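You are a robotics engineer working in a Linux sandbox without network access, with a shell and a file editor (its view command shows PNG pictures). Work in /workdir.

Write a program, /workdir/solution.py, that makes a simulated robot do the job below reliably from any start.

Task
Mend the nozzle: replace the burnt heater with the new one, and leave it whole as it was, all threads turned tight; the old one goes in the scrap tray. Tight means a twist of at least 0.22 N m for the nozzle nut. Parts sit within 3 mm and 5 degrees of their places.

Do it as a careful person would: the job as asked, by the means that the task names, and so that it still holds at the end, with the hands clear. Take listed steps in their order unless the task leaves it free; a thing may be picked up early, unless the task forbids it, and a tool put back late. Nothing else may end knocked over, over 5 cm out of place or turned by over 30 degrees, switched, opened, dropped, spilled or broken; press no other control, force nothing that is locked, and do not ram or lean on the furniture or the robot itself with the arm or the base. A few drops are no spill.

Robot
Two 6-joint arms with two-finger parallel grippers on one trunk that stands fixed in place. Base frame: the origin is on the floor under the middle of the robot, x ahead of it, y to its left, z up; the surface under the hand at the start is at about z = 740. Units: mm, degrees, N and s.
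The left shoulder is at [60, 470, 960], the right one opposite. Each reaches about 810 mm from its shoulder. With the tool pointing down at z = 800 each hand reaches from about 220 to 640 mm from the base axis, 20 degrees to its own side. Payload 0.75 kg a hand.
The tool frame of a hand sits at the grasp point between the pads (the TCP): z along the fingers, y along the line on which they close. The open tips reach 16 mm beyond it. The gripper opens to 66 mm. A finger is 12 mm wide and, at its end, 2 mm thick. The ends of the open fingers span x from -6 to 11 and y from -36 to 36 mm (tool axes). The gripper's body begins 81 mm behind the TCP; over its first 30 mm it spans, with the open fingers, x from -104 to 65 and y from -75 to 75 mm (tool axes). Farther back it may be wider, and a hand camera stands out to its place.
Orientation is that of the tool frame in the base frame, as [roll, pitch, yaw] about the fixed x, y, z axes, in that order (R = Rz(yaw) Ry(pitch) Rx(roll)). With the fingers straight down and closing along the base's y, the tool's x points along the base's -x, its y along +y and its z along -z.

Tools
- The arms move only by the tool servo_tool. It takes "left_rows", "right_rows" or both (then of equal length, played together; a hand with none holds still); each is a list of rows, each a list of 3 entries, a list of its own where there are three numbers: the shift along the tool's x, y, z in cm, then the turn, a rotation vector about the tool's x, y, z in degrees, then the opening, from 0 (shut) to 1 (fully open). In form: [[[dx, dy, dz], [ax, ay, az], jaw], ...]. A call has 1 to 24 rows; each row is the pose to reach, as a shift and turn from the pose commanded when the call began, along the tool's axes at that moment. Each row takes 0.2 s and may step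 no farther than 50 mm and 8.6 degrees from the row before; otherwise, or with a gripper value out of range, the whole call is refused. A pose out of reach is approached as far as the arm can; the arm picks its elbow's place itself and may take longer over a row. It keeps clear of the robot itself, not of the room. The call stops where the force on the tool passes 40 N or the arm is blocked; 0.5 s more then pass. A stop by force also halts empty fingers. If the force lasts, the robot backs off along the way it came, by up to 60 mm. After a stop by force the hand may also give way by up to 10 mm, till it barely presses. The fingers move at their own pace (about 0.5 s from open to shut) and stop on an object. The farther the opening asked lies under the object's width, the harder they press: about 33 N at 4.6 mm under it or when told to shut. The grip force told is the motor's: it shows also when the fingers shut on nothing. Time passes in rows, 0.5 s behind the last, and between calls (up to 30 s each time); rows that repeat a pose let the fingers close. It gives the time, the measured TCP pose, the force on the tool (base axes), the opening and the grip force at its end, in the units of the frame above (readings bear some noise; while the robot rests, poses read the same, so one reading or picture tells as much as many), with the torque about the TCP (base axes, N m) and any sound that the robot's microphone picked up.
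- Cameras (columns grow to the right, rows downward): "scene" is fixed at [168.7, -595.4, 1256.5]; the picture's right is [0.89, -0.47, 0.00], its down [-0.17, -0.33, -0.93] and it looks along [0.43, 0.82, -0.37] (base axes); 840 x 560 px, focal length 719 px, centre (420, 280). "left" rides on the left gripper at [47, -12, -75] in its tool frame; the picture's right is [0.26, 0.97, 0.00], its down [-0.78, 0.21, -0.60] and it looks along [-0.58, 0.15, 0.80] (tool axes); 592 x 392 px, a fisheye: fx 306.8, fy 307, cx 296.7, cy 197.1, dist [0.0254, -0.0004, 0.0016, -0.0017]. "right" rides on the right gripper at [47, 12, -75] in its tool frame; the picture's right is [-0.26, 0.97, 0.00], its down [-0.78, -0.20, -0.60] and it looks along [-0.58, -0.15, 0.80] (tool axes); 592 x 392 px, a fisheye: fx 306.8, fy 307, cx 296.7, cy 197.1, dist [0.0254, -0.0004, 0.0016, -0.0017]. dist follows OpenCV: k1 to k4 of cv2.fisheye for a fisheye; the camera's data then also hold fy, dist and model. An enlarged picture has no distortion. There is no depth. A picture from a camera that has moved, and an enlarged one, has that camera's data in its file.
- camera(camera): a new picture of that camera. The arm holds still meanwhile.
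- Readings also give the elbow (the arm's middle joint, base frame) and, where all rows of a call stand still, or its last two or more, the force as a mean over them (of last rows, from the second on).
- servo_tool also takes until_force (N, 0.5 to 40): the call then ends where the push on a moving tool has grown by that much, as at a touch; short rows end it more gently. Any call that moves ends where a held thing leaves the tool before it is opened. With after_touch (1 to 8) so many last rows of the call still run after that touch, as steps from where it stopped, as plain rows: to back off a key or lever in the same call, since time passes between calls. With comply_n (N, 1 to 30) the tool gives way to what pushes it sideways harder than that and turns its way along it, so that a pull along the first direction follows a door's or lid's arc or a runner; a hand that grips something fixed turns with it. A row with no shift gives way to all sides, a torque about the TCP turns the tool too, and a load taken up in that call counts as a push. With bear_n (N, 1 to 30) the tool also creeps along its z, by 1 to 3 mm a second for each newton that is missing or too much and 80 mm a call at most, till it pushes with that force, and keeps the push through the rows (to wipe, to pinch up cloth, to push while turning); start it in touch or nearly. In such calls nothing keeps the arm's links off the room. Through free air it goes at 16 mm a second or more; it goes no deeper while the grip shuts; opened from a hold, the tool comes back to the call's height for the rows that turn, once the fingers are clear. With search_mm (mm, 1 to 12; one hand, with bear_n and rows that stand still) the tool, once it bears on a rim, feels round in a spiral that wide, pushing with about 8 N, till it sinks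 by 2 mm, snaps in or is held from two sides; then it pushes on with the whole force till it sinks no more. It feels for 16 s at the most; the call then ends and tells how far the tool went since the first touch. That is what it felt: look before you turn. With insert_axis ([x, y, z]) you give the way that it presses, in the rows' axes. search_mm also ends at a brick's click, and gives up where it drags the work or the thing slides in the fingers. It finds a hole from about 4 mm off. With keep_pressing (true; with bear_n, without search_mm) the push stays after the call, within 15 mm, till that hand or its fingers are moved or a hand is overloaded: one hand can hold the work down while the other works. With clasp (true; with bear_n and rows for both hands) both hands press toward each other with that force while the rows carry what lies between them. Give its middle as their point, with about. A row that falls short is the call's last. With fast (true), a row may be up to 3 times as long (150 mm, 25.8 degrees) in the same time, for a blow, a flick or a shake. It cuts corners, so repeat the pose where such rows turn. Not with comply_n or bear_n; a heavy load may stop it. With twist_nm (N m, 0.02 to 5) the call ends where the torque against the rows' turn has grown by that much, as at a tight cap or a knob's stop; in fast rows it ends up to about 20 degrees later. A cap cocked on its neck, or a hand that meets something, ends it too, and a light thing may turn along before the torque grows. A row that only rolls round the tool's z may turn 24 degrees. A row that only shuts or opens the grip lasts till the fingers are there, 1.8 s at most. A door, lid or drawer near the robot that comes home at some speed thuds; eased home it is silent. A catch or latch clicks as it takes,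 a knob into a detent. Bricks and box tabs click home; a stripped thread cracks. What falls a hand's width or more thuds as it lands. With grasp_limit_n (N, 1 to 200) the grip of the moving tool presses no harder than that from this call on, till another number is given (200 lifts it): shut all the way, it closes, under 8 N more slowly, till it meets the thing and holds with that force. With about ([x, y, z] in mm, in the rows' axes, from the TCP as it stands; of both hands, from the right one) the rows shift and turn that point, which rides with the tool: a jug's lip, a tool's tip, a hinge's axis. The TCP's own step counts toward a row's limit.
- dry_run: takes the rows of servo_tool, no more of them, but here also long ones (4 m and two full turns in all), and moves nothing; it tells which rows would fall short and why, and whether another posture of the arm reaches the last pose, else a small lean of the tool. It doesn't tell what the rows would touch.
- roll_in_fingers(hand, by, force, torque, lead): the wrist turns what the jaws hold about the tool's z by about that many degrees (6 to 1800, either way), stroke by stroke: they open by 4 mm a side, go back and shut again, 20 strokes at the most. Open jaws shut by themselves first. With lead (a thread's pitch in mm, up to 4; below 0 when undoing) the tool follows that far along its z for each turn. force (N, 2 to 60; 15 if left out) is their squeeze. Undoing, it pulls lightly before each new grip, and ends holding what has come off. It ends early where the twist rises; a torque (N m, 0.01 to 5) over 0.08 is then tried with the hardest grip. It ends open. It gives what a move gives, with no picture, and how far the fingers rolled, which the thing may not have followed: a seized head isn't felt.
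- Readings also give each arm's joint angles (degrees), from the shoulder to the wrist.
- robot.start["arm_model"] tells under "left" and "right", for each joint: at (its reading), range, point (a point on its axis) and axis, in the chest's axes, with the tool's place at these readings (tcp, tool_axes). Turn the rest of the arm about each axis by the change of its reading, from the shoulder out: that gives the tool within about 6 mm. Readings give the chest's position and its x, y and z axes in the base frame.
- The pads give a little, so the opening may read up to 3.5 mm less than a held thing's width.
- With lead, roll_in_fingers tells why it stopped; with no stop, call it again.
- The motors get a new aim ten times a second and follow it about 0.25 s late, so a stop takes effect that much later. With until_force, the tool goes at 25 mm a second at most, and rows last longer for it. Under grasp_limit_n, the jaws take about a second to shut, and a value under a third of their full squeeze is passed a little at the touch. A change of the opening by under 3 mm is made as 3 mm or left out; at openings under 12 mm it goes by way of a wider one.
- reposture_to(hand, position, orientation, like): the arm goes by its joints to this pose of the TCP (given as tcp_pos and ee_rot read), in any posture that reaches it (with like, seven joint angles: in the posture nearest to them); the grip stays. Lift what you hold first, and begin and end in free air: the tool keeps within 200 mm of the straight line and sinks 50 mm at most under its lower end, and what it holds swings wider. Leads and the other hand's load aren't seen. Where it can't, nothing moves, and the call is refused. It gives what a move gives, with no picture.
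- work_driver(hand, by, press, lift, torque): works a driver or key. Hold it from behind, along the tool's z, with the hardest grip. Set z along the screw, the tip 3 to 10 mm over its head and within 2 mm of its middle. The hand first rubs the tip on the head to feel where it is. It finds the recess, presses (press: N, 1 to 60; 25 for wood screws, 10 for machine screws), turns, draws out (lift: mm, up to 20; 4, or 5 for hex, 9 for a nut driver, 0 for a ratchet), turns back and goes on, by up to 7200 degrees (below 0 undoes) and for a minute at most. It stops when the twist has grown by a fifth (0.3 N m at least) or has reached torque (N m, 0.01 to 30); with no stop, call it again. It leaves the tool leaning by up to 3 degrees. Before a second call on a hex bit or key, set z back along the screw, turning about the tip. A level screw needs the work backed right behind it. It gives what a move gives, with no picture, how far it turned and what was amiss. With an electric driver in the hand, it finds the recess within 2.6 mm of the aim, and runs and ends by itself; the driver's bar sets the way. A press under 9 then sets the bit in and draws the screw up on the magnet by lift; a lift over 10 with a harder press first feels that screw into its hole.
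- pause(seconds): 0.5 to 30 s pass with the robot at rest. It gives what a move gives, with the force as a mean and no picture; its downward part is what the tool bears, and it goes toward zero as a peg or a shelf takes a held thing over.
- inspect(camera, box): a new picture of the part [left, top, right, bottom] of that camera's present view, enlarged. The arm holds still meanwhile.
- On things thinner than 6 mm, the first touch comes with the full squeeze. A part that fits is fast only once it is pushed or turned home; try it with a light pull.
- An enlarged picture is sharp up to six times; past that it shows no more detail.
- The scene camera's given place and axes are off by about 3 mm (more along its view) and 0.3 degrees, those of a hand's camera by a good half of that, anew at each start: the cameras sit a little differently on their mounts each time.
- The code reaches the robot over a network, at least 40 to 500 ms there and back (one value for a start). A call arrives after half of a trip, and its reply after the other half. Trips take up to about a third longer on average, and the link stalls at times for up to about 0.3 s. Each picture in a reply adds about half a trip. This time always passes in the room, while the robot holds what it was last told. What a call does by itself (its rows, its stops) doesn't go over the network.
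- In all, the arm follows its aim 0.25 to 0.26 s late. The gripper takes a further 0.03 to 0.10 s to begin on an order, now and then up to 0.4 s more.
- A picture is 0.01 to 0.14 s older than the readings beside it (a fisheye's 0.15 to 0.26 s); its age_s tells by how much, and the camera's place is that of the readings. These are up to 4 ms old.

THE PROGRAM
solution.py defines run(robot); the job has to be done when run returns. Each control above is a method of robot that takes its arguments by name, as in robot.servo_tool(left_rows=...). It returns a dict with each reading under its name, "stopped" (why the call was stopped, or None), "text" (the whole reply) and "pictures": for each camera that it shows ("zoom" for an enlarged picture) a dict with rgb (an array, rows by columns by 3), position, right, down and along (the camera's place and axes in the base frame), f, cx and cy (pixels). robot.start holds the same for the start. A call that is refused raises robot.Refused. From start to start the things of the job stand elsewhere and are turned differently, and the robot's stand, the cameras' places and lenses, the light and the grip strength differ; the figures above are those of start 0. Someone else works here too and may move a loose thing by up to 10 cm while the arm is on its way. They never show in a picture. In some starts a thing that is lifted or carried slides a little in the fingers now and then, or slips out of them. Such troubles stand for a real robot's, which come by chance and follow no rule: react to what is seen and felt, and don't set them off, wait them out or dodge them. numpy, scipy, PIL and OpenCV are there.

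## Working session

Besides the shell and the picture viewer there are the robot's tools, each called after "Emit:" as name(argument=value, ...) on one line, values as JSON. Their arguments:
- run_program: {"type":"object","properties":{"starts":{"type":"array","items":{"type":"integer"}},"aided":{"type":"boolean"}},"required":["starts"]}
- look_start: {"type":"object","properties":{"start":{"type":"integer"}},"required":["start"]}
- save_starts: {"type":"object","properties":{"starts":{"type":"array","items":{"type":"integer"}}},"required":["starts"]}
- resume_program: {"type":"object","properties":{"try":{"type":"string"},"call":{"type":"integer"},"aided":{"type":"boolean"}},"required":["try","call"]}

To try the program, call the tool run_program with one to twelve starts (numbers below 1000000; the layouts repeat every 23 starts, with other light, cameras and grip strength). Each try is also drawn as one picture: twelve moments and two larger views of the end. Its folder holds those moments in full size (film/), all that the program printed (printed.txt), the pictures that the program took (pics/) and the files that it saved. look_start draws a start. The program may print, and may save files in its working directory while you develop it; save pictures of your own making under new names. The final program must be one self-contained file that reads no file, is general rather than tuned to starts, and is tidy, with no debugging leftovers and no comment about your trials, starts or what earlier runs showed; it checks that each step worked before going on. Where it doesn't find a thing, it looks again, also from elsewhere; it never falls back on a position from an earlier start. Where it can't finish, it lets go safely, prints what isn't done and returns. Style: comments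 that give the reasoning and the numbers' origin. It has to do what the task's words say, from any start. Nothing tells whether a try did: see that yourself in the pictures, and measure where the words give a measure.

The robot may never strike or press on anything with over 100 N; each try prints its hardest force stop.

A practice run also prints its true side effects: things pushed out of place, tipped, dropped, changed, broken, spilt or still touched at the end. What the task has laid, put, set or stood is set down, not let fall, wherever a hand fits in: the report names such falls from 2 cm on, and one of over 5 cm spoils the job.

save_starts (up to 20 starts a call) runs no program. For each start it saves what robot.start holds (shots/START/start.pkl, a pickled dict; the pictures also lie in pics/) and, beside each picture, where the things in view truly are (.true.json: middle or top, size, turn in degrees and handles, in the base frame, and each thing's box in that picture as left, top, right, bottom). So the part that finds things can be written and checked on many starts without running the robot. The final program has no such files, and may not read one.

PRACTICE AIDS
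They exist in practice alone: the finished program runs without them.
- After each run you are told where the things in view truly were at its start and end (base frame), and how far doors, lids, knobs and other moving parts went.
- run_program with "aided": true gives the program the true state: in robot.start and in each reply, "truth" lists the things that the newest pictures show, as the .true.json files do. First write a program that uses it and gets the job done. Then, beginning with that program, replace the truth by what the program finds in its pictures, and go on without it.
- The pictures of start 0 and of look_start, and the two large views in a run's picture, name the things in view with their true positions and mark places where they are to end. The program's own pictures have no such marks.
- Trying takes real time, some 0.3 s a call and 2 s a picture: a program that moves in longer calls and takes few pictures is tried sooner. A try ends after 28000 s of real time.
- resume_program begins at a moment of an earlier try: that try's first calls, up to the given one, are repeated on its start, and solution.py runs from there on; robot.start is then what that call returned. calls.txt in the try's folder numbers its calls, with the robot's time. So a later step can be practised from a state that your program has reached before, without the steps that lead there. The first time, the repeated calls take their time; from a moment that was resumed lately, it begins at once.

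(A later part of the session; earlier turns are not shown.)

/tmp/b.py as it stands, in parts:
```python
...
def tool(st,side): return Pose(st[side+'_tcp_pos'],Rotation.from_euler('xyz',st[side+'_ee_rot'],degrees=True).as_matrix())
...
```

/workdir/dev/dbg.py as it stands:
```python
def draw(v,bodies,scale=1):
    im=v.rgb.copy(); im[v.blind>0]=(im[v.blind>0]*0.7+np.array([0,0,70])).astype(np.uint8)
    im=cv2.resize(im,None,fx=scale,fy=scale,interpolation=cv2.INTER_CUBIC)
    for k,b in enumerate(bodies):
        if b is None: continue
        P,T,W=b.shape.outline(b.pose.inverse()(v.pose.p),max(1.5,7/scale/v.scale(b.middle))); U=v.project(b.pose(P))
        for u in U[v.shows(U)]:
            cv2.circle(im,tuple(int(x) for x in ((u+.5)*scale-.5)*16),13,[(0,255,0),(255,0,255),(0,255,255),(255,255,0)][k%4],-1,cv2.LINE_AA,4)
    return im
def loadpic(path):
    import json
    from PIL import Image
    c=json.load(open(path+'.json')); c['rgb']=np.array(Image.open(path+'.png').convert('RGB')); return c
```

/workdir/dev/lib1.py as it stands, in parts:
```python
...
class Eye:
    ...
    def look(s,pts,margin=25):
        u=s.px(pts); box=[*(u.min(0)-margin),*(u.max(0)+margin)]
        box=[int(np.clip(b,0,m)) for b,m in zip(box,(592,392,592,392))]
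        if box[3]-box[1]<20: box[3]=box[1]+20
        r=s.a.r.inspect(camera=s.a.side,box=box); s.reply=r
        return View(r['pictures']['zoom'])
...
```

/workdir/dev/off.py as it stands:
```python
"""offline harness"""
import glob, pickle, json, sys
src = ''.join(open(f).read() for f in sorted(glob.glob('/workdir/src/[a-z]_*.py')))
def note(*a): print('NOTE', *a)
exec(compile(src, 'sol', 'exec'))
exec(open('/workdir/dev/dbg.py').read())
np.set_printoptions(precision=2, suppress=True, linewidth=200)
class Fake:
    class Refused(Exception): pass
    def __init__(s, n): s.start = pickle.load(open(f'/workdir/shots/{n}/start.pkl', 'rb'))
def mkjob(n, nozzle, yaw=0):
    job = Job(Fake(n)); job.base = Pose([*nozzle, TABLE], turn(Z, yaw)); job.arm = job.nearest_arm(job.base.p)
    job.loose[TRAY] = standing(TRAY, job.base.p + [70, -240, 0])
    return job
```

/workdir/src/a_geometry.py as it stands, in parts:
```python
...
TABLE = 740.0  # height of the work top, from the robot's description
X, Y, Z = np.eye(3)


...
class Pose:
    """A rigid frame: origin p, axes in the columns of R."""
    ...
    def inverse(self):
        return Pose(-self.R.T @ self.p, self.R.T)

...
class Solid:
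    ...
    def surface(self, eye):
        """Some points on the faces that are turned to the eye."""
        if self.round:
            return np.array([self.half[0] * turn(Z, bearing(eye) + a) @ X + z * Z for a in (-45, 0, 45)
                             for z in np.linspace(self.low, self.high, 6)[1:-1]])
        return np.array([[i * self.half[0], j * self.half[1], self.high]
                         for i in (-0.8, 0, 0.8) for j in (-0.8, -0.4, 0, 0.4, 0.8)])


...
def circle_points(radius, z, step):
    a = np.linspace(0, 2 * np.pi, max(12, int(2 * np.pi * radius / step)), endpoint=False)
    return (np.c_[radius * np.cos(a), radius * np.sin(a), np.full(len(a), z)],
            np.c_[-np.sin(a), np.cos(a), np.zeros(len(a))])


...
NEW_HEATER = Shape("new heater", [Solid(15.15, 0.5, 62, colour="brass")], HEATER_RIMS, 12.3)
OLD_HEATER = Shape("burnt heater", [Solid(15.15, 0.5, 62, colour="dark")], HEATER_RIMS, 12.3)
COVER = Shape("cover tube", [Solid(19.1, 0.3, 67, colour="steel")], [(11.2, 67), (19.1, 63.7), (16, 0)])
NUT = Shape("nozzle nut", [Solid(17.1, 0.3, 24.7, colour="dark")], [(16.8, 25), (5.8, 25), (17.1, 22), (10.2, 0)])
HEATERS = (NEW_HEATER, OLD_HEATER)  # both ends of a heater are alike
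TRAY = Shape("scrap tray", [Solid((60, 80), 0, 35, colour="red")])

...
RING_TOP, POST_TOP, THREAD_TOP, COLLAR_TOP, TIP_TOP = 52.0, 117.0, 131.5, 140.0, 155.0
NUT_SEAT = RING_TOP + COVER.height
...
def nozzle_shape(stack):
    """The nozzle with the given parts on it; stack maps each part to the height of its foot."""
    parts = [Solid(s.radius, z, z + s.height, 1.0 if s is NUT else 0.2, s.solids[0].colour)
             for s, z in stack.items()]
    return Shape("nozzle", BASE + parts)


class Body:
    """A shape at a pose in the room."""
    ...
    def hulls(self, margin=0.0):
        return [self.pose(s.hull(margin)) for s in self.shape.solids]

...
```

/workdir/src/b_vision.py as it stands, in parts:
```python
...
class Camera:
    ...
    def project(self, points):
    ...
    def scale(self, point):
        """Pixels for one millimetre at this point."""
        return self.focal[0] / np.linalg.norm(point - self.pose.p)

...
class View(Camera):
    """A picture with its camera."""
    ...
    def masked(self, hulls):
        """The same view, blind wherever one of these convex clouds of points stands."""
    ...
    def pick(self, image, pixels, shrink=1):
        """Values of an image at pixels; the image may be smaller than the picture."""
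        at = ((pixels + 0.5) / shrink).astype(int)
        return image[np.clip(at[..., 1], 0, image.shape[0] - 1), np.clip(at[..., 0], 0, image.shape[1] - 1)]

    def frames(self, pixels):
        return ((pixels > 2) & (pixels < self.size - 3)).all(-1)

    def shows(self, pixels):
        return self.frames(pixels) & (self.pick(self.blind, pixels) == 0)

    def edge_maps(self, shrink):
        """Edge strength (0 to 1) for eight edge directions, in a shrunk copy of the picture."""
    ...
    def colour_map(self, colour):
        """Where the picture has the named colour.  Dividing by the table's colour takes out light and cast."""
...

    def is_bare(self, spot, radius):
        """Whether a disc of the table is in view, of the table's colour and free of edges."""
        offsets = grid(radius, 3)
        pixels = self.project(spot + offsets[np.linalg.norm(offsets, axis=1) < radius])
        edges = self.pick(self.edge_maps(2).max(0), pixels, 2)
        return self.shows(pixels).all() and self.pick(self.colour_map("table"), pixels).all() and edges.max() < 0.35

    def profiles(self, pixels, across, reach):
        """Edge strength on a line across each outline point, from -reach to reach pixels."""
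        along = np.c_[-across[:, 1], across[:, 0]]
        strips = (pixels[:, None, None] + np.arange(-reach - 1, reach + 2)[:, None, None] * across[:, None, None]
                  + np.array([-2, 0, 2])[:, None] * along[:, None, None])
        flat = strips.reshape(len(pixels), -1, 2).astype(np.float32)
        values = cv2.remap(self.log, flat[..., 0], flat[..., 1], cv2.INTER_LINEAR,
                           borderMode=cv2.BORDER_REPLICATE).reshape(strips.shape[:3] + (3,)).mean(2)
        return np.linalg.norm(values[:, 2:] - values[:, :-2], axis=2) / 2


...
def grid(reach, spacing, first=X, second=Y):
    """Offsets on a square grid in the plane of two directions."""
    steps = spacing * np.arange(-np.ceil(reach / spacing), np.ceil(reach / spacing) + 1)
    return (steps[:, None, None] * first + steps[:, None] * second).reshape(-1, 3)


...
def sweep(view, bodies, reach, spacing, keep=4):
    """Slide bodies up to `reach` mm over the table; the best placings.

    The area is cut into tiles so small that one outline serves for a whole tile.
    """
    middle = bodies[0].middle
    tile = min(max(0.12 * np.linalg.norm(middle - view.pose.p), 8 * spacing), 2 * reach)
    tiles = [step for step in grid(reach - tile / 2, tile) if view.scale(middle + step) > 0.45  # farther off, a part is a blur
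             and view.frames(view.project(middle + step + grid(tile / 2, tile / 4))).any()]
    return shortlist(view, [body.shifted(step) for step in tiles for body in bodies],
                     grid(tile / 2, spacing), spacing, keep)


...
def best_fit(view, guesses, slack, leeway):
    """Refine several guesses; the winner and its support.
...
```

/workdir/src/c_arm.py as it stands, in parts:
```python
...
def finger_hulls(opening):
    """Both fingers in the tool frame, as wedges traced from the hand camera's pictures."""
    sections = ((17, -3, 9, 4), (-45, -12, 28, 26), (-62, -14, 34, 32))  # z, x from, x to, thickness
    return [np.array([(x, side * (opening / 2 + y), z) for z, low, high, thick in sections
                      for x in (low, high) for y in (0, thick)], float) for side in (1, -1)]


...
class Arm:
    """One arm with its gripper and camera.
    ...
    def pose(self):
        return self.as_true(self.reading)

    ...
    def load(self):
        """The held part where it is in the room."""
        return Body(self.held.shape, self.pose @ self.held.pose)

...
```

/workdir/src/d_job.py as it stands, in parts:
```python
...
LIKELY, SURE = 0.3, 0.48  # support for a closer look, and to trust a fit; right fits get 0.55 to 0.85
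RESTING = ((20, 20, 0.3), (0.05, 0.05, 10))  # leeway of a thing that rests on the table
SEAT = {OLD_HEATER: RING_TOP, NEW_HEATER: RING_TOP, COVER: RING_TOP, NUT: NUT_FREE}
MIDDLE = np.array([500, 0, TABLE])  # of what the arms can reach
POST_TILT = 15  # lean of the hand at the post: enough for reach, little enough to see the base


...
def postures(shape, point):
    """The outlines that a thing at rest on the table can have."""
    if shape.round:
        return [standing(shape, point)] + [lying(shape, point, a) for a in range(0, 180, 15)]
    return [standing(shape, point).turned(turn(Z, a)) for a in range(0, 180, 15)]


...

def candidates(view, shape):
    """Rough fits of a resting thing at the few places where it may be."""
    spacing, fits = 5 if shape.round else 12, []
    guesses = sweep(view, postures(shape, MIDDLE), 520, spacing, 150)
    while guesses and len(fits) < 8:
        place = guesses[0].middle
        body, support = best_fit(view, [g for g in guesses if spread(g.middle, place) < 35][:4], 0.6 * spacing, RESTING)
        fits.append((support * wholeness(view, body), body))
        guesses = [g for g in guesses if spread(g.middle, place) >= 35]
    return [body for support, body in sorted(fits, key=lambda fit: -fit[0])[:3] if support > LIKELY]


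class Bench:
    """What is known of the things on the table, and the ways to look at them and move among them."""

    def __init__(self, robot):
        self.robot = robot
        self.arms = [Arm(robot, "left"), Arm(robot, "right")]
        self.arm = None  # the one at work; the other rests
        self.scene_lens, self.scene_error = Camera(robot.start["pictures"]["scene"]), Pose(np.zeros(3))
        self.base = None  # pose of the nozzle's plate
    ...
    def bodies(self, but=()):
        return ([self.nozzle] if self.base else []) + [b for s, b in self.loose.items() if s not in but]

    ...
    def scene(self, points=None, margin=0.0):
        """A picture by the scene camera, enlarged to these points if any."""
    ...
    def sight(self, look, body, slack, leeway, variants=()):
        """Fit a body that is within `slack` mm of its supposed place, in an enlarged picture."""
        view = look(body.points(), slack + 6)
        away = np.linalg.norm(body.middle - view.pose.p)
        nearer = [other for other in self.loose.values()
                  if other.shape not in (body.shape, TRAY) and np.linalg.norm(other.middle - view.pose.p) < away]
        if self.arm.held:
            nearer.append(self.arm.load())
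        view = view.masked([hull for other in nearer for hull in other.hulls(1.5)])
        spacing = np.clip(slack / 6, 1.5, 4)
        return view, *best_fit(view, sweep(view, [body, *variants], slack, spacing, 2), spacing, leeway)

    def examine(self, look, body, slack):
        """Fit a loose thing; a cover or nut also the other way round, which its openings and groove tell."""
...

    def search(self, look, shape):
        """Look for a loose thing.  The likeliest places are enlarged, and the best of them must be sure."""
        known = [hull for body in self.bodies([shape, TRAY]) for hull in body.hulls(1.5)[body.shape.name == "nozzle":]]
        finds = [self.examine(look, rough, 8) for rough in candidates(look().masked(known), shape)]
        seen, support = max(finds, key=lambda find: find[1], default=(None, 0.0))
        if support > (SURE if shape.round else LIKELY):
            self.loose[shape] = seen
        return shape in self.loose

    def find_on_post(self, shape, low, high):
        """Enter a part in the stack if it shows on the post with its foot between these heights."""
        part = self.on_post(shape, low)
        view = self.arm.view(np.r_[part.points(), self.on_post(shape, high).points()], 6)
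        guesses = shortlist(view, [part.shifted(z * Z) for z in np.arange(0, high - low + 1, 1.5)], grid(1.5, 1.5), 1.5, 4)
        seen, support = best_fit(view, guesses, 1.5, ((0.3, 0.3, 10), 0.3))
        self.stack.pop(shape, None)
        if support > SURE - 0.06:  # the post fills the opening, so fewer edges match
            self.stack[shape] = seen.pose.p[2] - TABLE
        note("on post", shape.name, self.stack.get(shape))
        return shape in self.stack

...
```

View /tmp/m.png

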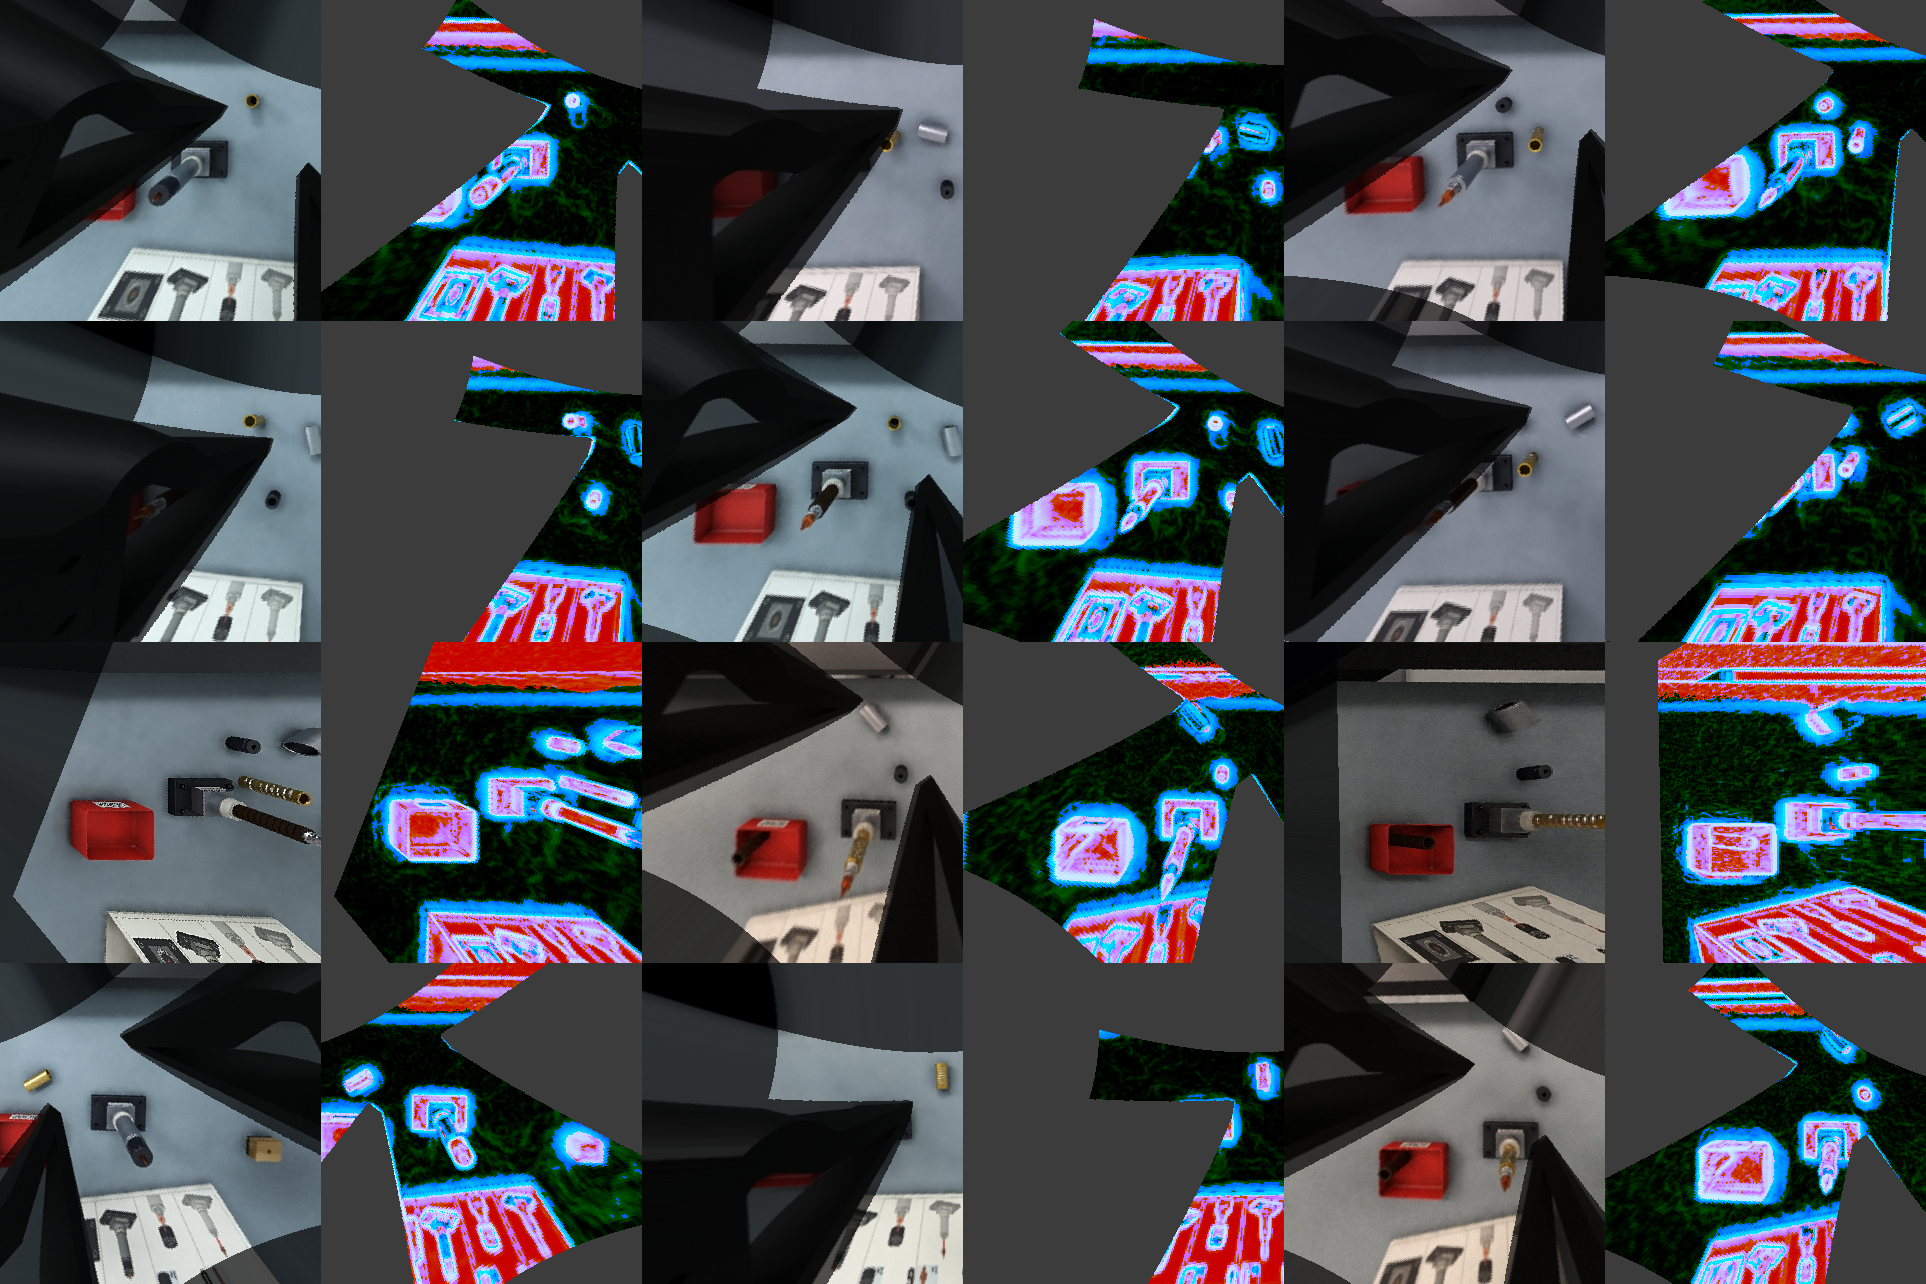

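```bash
cd /workdir; python3 - <<'EOF'
p='src/d_job.py'; s=open(p).read()
old=s[s.index('def candidates(view'):s.index('class Bench:')]
s=s.replace(old,'')
old=s[s.index('    def search(self'):s.index('    def find_on_post')]
new='''    def search(self, look, shape):
        """Look for a loose thing: each patch of its size and colour is enlarged, and the best fit must be sure."""
        known = [hull for body in self.bodies([shape, TRAY]) for hull in body.hulls(1.5)[body.shape.name == "nozzle":]]
        view, finds = look().masked(known), []
        for place in view.patches(shape):
            first, *others = postures(shape, place)
            slack = max(0.1 * np.linalg.norm(place - view.pose.p), 0.6 * shape.radius)
            _, rough, support = self.sight(lambda *box: look(*box).masked(known), first, slack, RESTING, others)
            if support > LIKELY:
                finds.append(self.examine(look, rough, 8))
        seen, support = max(finds, key=lambda find: find[1], default=(None, 0.0))
        if support > (SURE if shape.round else LIKELY):
            self.loose[shape] = seen
        return shape in self.loose

'''
s=s.replace(old,new)
s=s.replace('''        spacing = np.clip(slack / 6, 1.5, 4)
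        return view, *best_fit(view, sweep(view, [body, *variants], slack, spacing, 2), spacing, leeway)
''','''        spacing = np.clip(slack / 6, 1.5, 4)
        return view, *best_fit(view, sweep(view, [body, *variants], slack, spacing, 2 + len(variants) // 3), spacing, leeway)
''')
open(p,'w').write(s)

p='src/b_vision.py'; s=open(p).read()
s=s.replace('''    tiles = [step for step in grid(reach - tile / 2, tile) if view.scale(middle + step) > 0.45  # farther off, a part is a blur
             and view.frames(view.project(middle + step + grid(tile / 2, tile / 4))).any()]
''','''    tiles = [step for step in grid(reach - tile / 2, tile)
             if view.frames(view.project(middle + step + grid(tile / 2, tile / 4))).any()]
''')
old=s[s.index('    def is_bare(self'):s.index('    def profiles(self')]
new='''    def cluttered(self, pixels):
        """Which pixels show an edge or another colour than the table's."""
        return (self.pick(self.edge_maps(2).max(0), pixels, 2) > 0.35) | (self.pick(self.colour_map("table"), pixels) == 0)

    def is_bare(self, spot, radius):
        offsets = grid(radius, 3)
        pixels = self.project(spot + offsets[np.linalg.norm(offsets, axis=1) < radius])
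        return self.shows(pixels).all() and not self.cluttered(pixels).any()

    def patches(self, shape):
        """Up to five places on the table that stand out from their surroundings by a shape's size and colour."""
        step = 4
        places = MIDDLE + 15 * Z + grid(700, step)
        pixels, side = self.project(places), round(np.sqrt(len(places)))
        within = (places[:, 0] > 170) & (places[:, 0] < 760) & (np.linalg.norm(places - self.pose.p, axis=1) < self.focal[0] / 0.45)
        hits = self.shows(pixels) * self.cluttered(pixels) * self.pick(self.colour_map(shape.solids[0].colour), pixels)
        middle, round_about = (cv2.GaussianBlur(hits.reshape(side, side), (0, 0), k * shape.radius / step) for k in (0.7, 2.5))
        score, found = (middle - 1.3 * round_about).ravel() * within, []
        while len(found) < 5 and score.max() > 0.06:
            found.append(places[score.argmax()])
            score[np.linalg.norm(places - found[-1], axis=1) < 3 * shape.radius] = 0
        return found

'''
s=s.replace(old,new)
open(p,'w').write(s)

p='src/a_geometry.py'; s=open(p).read()
s=s.replace('''X, Y, Z = np.eye(3)
''','''MIDDLE = np.array([500, 0, TABLE])  # of what the arms can reach
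X, Y, Z = np.eye(3)
''')
s=s.replace('''        """Some points on the faces that are turned to the eye."""
        if self.round:
''','''        """Some points on the faces that are turned to the eye."""
        if self.round and abs(eye[2]) > 6 * (np.hypot(eye[0], eye[1]) - self.half[0]):  # seen end on
            return circle_points(self.half[0] - 1.5, self.high if eye[2] > 0 else self.low, 8)[0]
        if self.round:
''')
open(p,'w').write(s)
p='src/d_job.py'; s=open(p).read()
s=s.replace('''MIDDLE = np.array([500, 0, TABLE])  # of what the arms can reach
''','')
open(p,'w').write(s)
EOF
cat > /tmp/t3.py <<'EOF'
exec(open('/workdir/dev/off.py').read())
import time
from PIL import Image
cases = [('013_start14', 14, '038_left', NEW_HEATER), ('013_start14', 14, '057_left', NEW_HEATER), ('013_start14', 14, '075_left', NEW_HEATER), ('013_start5', 5, '192_left', COVER),
 ('013_start5', 5, '169_left', NUT), ('013_start5', 5, '145_left', NUT), ('013_start14', 14, '357_left', COVER), ('012_start10', 10, '570_left', OLD_HEATER),('013_start14', 14, '377_left', COVER),
 ('012_start5', 5, '135_left', COVER), ('012_start5', 5, '140_scene', COVER), ('012_start5', 5, '144_left', COVER), ('012_start10', 10, '570_left', COVER), ('012_start10', 10, '574_scene', COVER), ('013_start2', 2, '051_right', NEW_HEATER), ('013_start0', 0, '040_left', NEW_HEATER)]
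ims = []
for run_, n, pic, shape in cases:
    v = View(loadpic(f'runs/{run_}/pics/{pic}')); side = pic.split('_')[1]
    if side != 'scene':
        arm = Arm(Fake(n), side); tool = v.pose @ arm.lens.pose.inverse()
        v = v.masked([tool(h) for h in finger_hulls(66)])
    v = v.masked(Body(nozzle_shape({COVER: RING_TOP}), Pose([*{14:(490,100),5:(490,100),10:(540,150),2:(490,-100),0:(490,200)}[n], TABLE])).hulls(1.5)[1:])
    t = time.time(); c = v.patches(shape)
    print(run_, pic, shape.name, f'{time.time()-t:.1f}s', [p[:2].tolist() for p in c])
    im = draw(v, [])
    for k, p in enumerate(c): u = v.project(p); cv2.putText(im, str(k), (int(u[0])-6, int(u[1])+7), 0, .7, (0,255,0), 2)
    ims.append(cv2.resize(im, (592, 392)))
Image.fromarray(np.vstack([np.hstack(ims[i:i+4]) for i in range(0, 16, 4)])).resize((2000, 1324)).save('/tmp/m.png')
EOF
python3 /tmp/t3.py
```

```text
013_start14 038_left new heater 0.1s [[576.0, 476.0], [352.0, 228.0], [564.0, 432.0], [616.0, 500.0]]
013_start14 057_left new heater 0.1s [[580.0, 480.0], [352.0, 228.0], [556.0, 440.0]]
013_start14 075_left new heater 0.1s [[576.0, 480.0], [352.0, 228.0], [560.0, 436.0], [596.0, -16.0]]
013_start5 192_left cover tube 0.1s [[368.0, 476.0], [240.0, 144.0], [176.0, -52.0], [240.0, -64.0], [408.0, 336.0]]
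013_start5 169_left nozzle nut 0.1s [[576.0, 360.0], [352.0, 464.0], [528.0, 464.0]]
013_start5 145_left nozzle nut 0.1s [[360.0, 152.0], [496.0, 156.0], [448.0, 48.0], [444.0, 152.0], [344.0, 476.0]]
013_start14 357_left cover tube 0.1s [[368.0, 260.0], [560.0, 300.0], [252.0, -8.0], [260.0, 144.0], [540.0, 456.0]]
012_start10 570_left burnt heater 0.1s [[428.0, 248.0], [432.0, 560.0], [636.0, -156.0], [572.0, 216.0], [632.0, 512.0]]
013_start14 377_left cover tube 0.1s [[368.0, 360.0], [552.0, 108.0], [380.0, 496.0], [488.0, -80.0], [496.0, 28.0]]
012_start5 135_left cover tube 0.1s [[368.0, 480.0], [364.0, 212.0], [172.0, -84.0], [468.0, 240.0], [364.0, 352.0]]
012_start5 140_scene cover tube 0.1s [[624.0, 612.0], [480.0, -140.0], [544.0, 404.0], [372.0, 580.0], [388.0, 700.0]]
012_start5 144_left cover tube 0.1s [[368.0, 336.0], [532.0, 412.0], [236.0, 96.0], [584.0, -28.0], [172.0, -156.0]]
012_start10 570_left cover tube 0.1s [[612.0, 496.0], [452.0, 600.0], [524.0, -76.0], [440.0, 264.0], [176.0, 96.0]]
012_start10 574_scene cover tube 0.1s [[616.0, 420.0], [424.0, 460.0], [628.0, 580.0], [424.0, 264.0], [592.0, 176.0]]
013_start2 051_right new heater 0.1s [[388.0, -296.0], [560.0, 240.0], [556.0, 288.0], [736.0, 0.0], [416.0, -332.0]]
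013_start0 040_left new heater 0.1s [[392.0, 348.0], [740.0, 244.0], [344.0, 348.0]]
```

View /tmp/m.png

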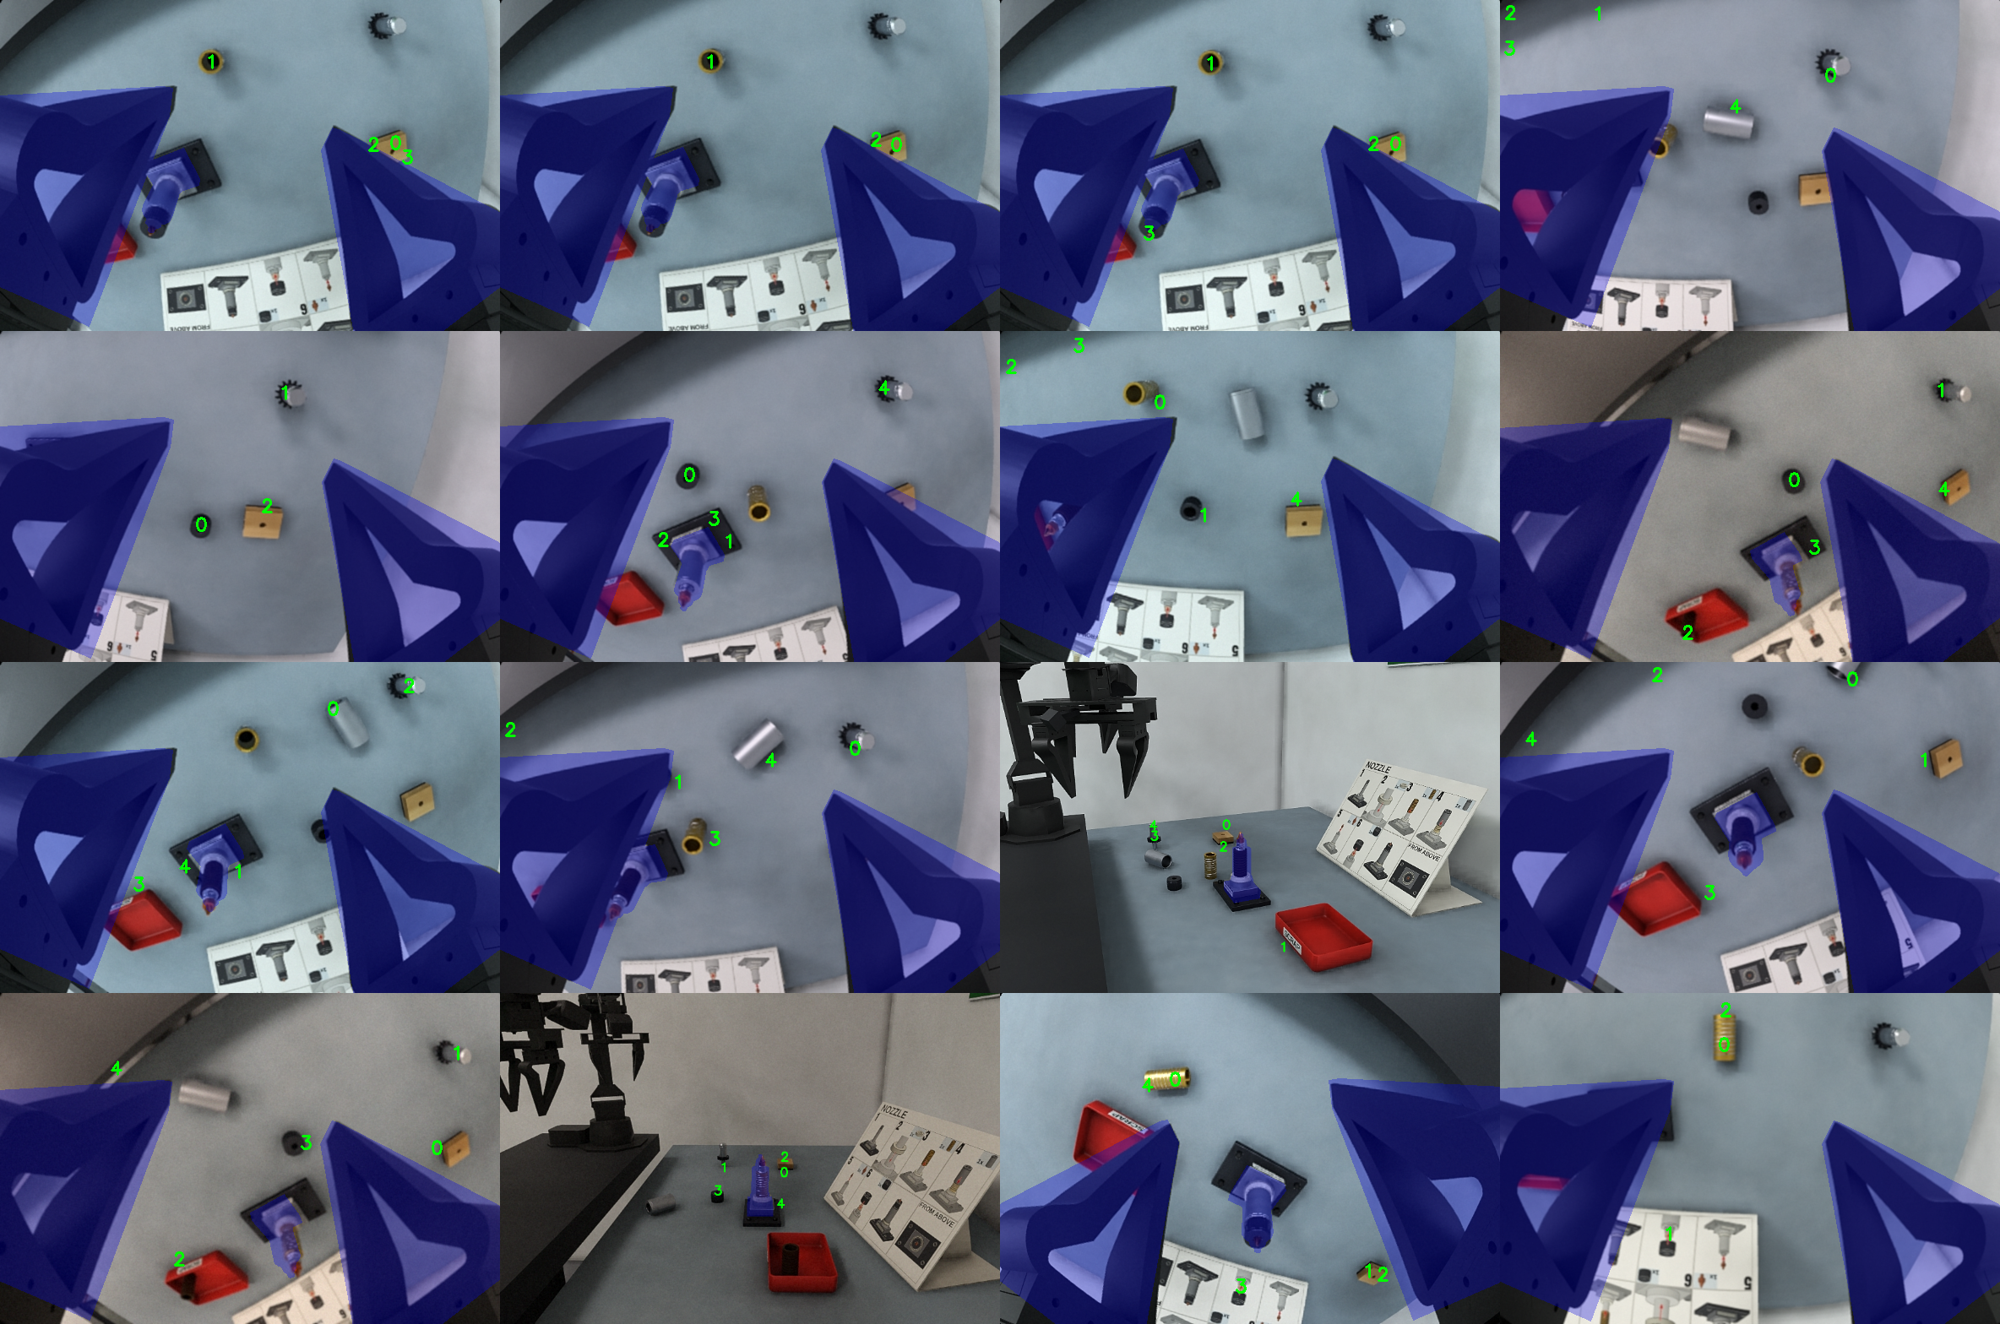

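```bash
cd /workdir; cat > /tmp/t5.py <<'EOF'
exec(open('/workdir/dev/off.py').read())
cases = [('013_start14', 14, '038_left', NEW_HEATER,(352,228)), ('013_start5', 5, '192_left', COVER,(428,326)),
 ('013_start5', 5, '169_left', NUT,(579,360)), ('013_start5', 5, '145_left', NUT,(362,149)), ('013_start14', 14, '357_left', COVER,(392,385)), ('012_start10', 10, '570_left', OLD_HEATER,(625,-120)),('013_start14', 14, '377_left', COVER,(392,375)),
 ('012_start5', 5, '135_left', COVER,(340,350)), ('012_start5', 5, '140_scene', COVER,(346,370)), ('012_start10', 10, '570_left', COVER,(286,182)), ('012_start10', 10, '574_scene', COVER,(287,162)), ('013_start2', 2, '051_right', NEW_HEATER,(392,-306)), ('013_start0', 0, '040_left', NEW_HEATER,(381,348))]
import json
for n in range(20):
    t = json.load(open(glob.glob(f'shots/{n}/pics/*scene*.true.json')[0])); t = t['things'] if isinstance(t,dict) else t
    d = {x['name']: x for x in t}
    for sh, k in ((NEW_HEATER,'new heater'),(TRAY,'scrap tray')):
        if k in d: cases.append((None, n, '000_scene', sh, d[k]['centre'][:2], d['cover tube']['centre'][:2]))
views = []
for c in cases:
    run_, n, pic, shape, xy = c[:5]
    v = View(loadpic(f'runs/{run_}/pics/{pic}' if run_ else glob.glob(f'shots/{n}/pics/*scene.png')[0][:-4])); side = pic.split('_')[1]
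    if side != 'scene':
        arm = Arm(Fake(n), side); tool = v.pose @ arm.lens.pose.inverse()
        v = v.masked([tool(h) for h in finger_hulls(66)])
    noz = c[5] if len(c) > 5 else {14:(490,100),5:(490,100),10:(540,150),2:(490,-100),0:(490,200)}[n]
    v = v.masked(Body(nozzle_shape({COVER: RING_TOP, NUT: NUT_SEAT}), Pose([*noz, TABLE])).hulls(1.5)[1:])
    views.append((v, shape, np.array(xy)))
def patches(self, shape, a, b, w, neg):
    step = 4
    places = MIDDLE + 15 * Z + grid(700, step)
    pixels, side = self.project(places), round(np.sqrt(len(places)))
    within = (places[:, 0] > 170) & (places[:, 0] < 760) & (np.linalg.norm(places - self.pose.p, axis=1) < self.focal[0] / 0.45)
    col = self.pick(self.colour_map(shape.solids[0].colour), pixels)
    hits = self.shows(pixels) * self.cluttered(pixels) * (col - neg * (1 - col) * (shape is COVER))
    middle = cv2.GaussianBlur(hits.reshape(side, side), (0, 0), a * shape.radius / step)
    round_about = cv2.GaussianBlur(np.maximum(hits, 0).reshape(side, side), (0, 0), b * shape.radius / step)
    score, found = (middle - w * round_about).ravel() * within, []
    while len(found) < 12 and score.max() > 0.05:
        found.append((places[score.argmax()], score.max()))
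        score[np.linalg.norm(places - found[-1][0], axis=1) < 3.5 * shape.radius] = 0
    return found
for par in [(0.7,2.5,1.3,0),(1,4,1,0),(1,4,1,1),(1,4,1,2),(0.8,4,1,2)]:
    print(par); out = []
    for v, shape, xy in views:
        f = patches(v, shape, *par); lim = max(0.1*np.linalg.norm(np.r_[xy,750]-v.pose.p), .6*shape.radius)
        k = next((i for i, (p, s) in enumerate(f) if np.abs(p[:2]-xy).max() < lim), None)
        out.append(f'{shape.name[:3]}:' + ('--' if k is None else f'{k}/{len(f)}({f[k][1]:.2f},{np.linalg.norm(f[k][0][:2]-xy):.0f})'))
    print(' '.join(out[:13])); print(' '.join(out[13:]))
EOF
python3 /tmp/t5.py
```

```text
(0.7, 2.5, 1.3, 0)
new:1/2(0.53,0) cov:4/12(0.41,22) noz:0/3(0.64,3) noz:0/12(0.57,4) cov:6/12(0.39,26) bur:2/12(0.58,38) cov:0/12(0.45,28) cov:4/12(0.37,24) cov:-- cov:-- cov:-- new:0/5(0.52,11) new:0/2(0.59,11)
new:0/6(0.53,6) scr:0/1(0.57,13) new:0/5(0.53,100) new:0/3(0.51,43) new:1/6(0.50,3) scr:0/1(0.59,23) new:0/6(0.53,111) scr:0/1(0.59,20) new:0/5(0.52,4) scr:0/1(0.58,26) new:1/6(0.52,14) new:0/5(0.51,9) scr:0/1(0.58,24) new:0/7(0.50,9) scr:0/1(0.57,23) new:0/8(0.52,36) scr:0/1(0.59,18) new:0/4(0.51,21) scr:0/1(0.56,12) new:0/3(0.51,3) scr:0/1(0.48,39) new:0/2(0.51,86) scr:0/1(0.31,54) new:0/4(0.51,12) scr:0/1(0.56,12) new:0/2(0.50,12) new:1/6(0.51,22) scr:0/1(0.59,20) new:0/4(0.51,14) scr:0/1(0.40,28) new:0/6(0.44,130) new:0/7(0.56,143) scr:0/1(0.59,22) new:1/6(0.52,7) scr:0/1(0.59,29)
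(1, 4, 1, 0)
new:1/3(0.41,0) cov:0/12(0.59,10) noz:0/3(0.51,3) noz:6/12(0.39,4) cov:1/12(0.49,12) bur:1/12(0.59,32) cov:0/12(0.54,16) cov:2/12(0.54,4) cov:3/12(0.46,97) cov:8/12(0.45,28) cov:-- new:1/4(0.51,2) new:0/2(0.56,3)
new:1/7(0.52,86) scr:0/1(0.41,13) new:0/5(0.55,96) new:0/4(0.52,34) new:3/7(0.48,3) scr:0/1(0.44,23) new:2/7(0.54,117) scr:0/1(0.44,17) new:2/7(0.52,14) scr:0/1(0.43,23) new:1/7(0.52,123) new:1/7(0.48,2) scr:0/1(0.44,24) new:2/6(0.48,100) scr:0/1(0.42,23) new:2/9(0.50,20) scr:0/1(0.45,14) new:2/6(0.51,5) scr:0/1(0.41,12) new:0/4(0.55,62) scr:0/1(0.36,39) new:0/4(0.56,70) scr:0/1(0.22,47) new:1/5(0.47,12) scr:0/1(0.40,12) new:0/3(0.48,12) new:3/6(0.50,9) scr:0/1(0.46,14) new:0/5(0.52,5) scr:0/1(0.28,16) new:1/7(0.65,137) new:2/7(0.57,137) scr:0/1(0.45,16) new:3/6(0.50,2) scr:0/1(0.45,25)
(1, 4, 1, 1)
new:1/3(0.41,0) cov:0/12(0.59,10) noz:0/3(0.51,3) noz:6/12(0.39,4) cov:1/12(0.49,12) bur:1/12(0.59,32) cov:0/12(0.54,16) cov:1/12(0.54,4) cov:2/12(0.46,97) cov:5/12(0.45,28) cov:11/12(0.36,100) new:1/4(0.51,2) new:0/2(0.56,3)
new:1/7(0.52,86) scr:0/1(0.41,13) new:0/5(0.55,96) new:0/4(0.52,34) new:3/7(0.48,3) scr:0/1(0.44,23) new:2/7(0.54,117) scr:0/1(0.44,17) new:2/7(0.52,14) scr:0/1(0.43,23) new:1/7(0.52,123) new:1/7(0.48,2) scr:0/1(0.44,24) new:2/6(0.48,100) scr:0/1(0.42,23) new:2/9(0.50,20) scr:0/1(0.45,14) new:2/6(0.51,5) scr:0/1(0.41,12) new:0/4(0.55,62) scr:0/1(0.36,39) new:0/4(0.56,70) scr:0/1(0.22,47) new:1/5(0.47,12) scr:0/1(0.40,12) new:0/3(0.48,12) new:3/6(0.50,9) scr:0/1(0.46,14) new:0/5(0.52,5) scr:0/1(0.28,16) new:1/7(0.65,137) new:2/7(0.57,137) scr:0/1(0.45,16) new:3/6(0.50,2) scr:0/1(0.45,25)
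(1, 4, 1, 2)
new:1/3(0.41,0) cov:0/12(0.59,10) noz:0/3(0.51,3) noz:6/12(0.39,4) cov:1/12(0.49,12) bur:1/12(0.59,32) cov:0/12(0.54,16) cov:1/12(0.54,4) cov:1/12(0.45,93) cov:5/12(0.45,28) cov:11/12(0.36,100) new:1/4(0.51,2) new:0/2(0.56,3)
new:1/7(0.52,86) scr:0/1(0.41,13) new:0/5(0.55,96) new:0/4(0.52,34) new:3/7(0.48,3) scr:0/1(0.44,23) new:2/7(0.54,117) scr:0/1(0.44,17) new:2/7(0.52,14) scr:0/1(0.43,23) new:1/7(0.52,123) new:1/7(0.48,2) scr:0/1(0.44,24) new:2/6(0.48,100) scr:0/1(0.42,23) new:2/9(0.50,20) scr:0/1(0.45,14) new:2/6(0.51,5) scr:0/1(0.41,12) new:0/4(0.55,62) scr:0/1(0.36,39) new:0/4(0.56,70) scr:0/1(0.22,47) new:1/5(0.47,12) scr:0/1(0.40,12) new:0/3(0.48,12) new:3/6(0.50,9) scr:0/1(0.46,14) new:0/5(0.52,5) scr:0/1(0.28,16) new:1/7(0.65,137) new:2/7(0.57,137) scr:0/1(0.45,16) new:3/6(0.50,2) scr:0/1(0.45,25)
(0.8, 4, 1, 2)
new:1/3(0.54,0) cov:0/12(0.65,17) noz:0/3(0.67,3) noz:5/12(0.55,4) cov:1/12(0.55,21) bur:1/12(0.70,33) cov:0/12(0.62,23) cov:1/12(0.57,17) cov:5/12(0.51,88) cov:5/12(0.51,38) cov:-- new:1/5(0.61,11) new:0/2(0.68,3)
new:2/6(0.63,86) scr:0/1(0.56,13) new:0/5(0.66,96) new:0/4(0.63,43) new:3/6(0.59,3) scr:0/1(0.59,23) new:2/6(0.65,111) scr:0/1(0.59,20) new:2/5(0.63,14) scr:0/1(0.58,23) new:1/7(0.63,123) new:1/6(0.59,5) scr:0/1(0.58,24) new:2/6(0.59,100) scr:0/1(0.57,23) new:2/9(0.62,23) scr:0/1(0.59,14) new:2/5(0.62,6) scr:0/1(0.56,12) new:0/4(0.66,66) scr:0/1(0.48,39) new:0/4(0.66,82) scr:0/1(0.30,52) new:2/4(0.59,12) scr:0/1(0.55,12) new:0/3(0.59,15) new:3/5(0.61,9) scr:0/1(0.60,14) new:0/5(0.63,5) scr:0/1(0.39,24) new:1/6(0.73,145) new:2/6(0.69,137) scr:0/1(0.60,16) new:3/5(0.62,2) scr:0/1(0.60,29)
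```

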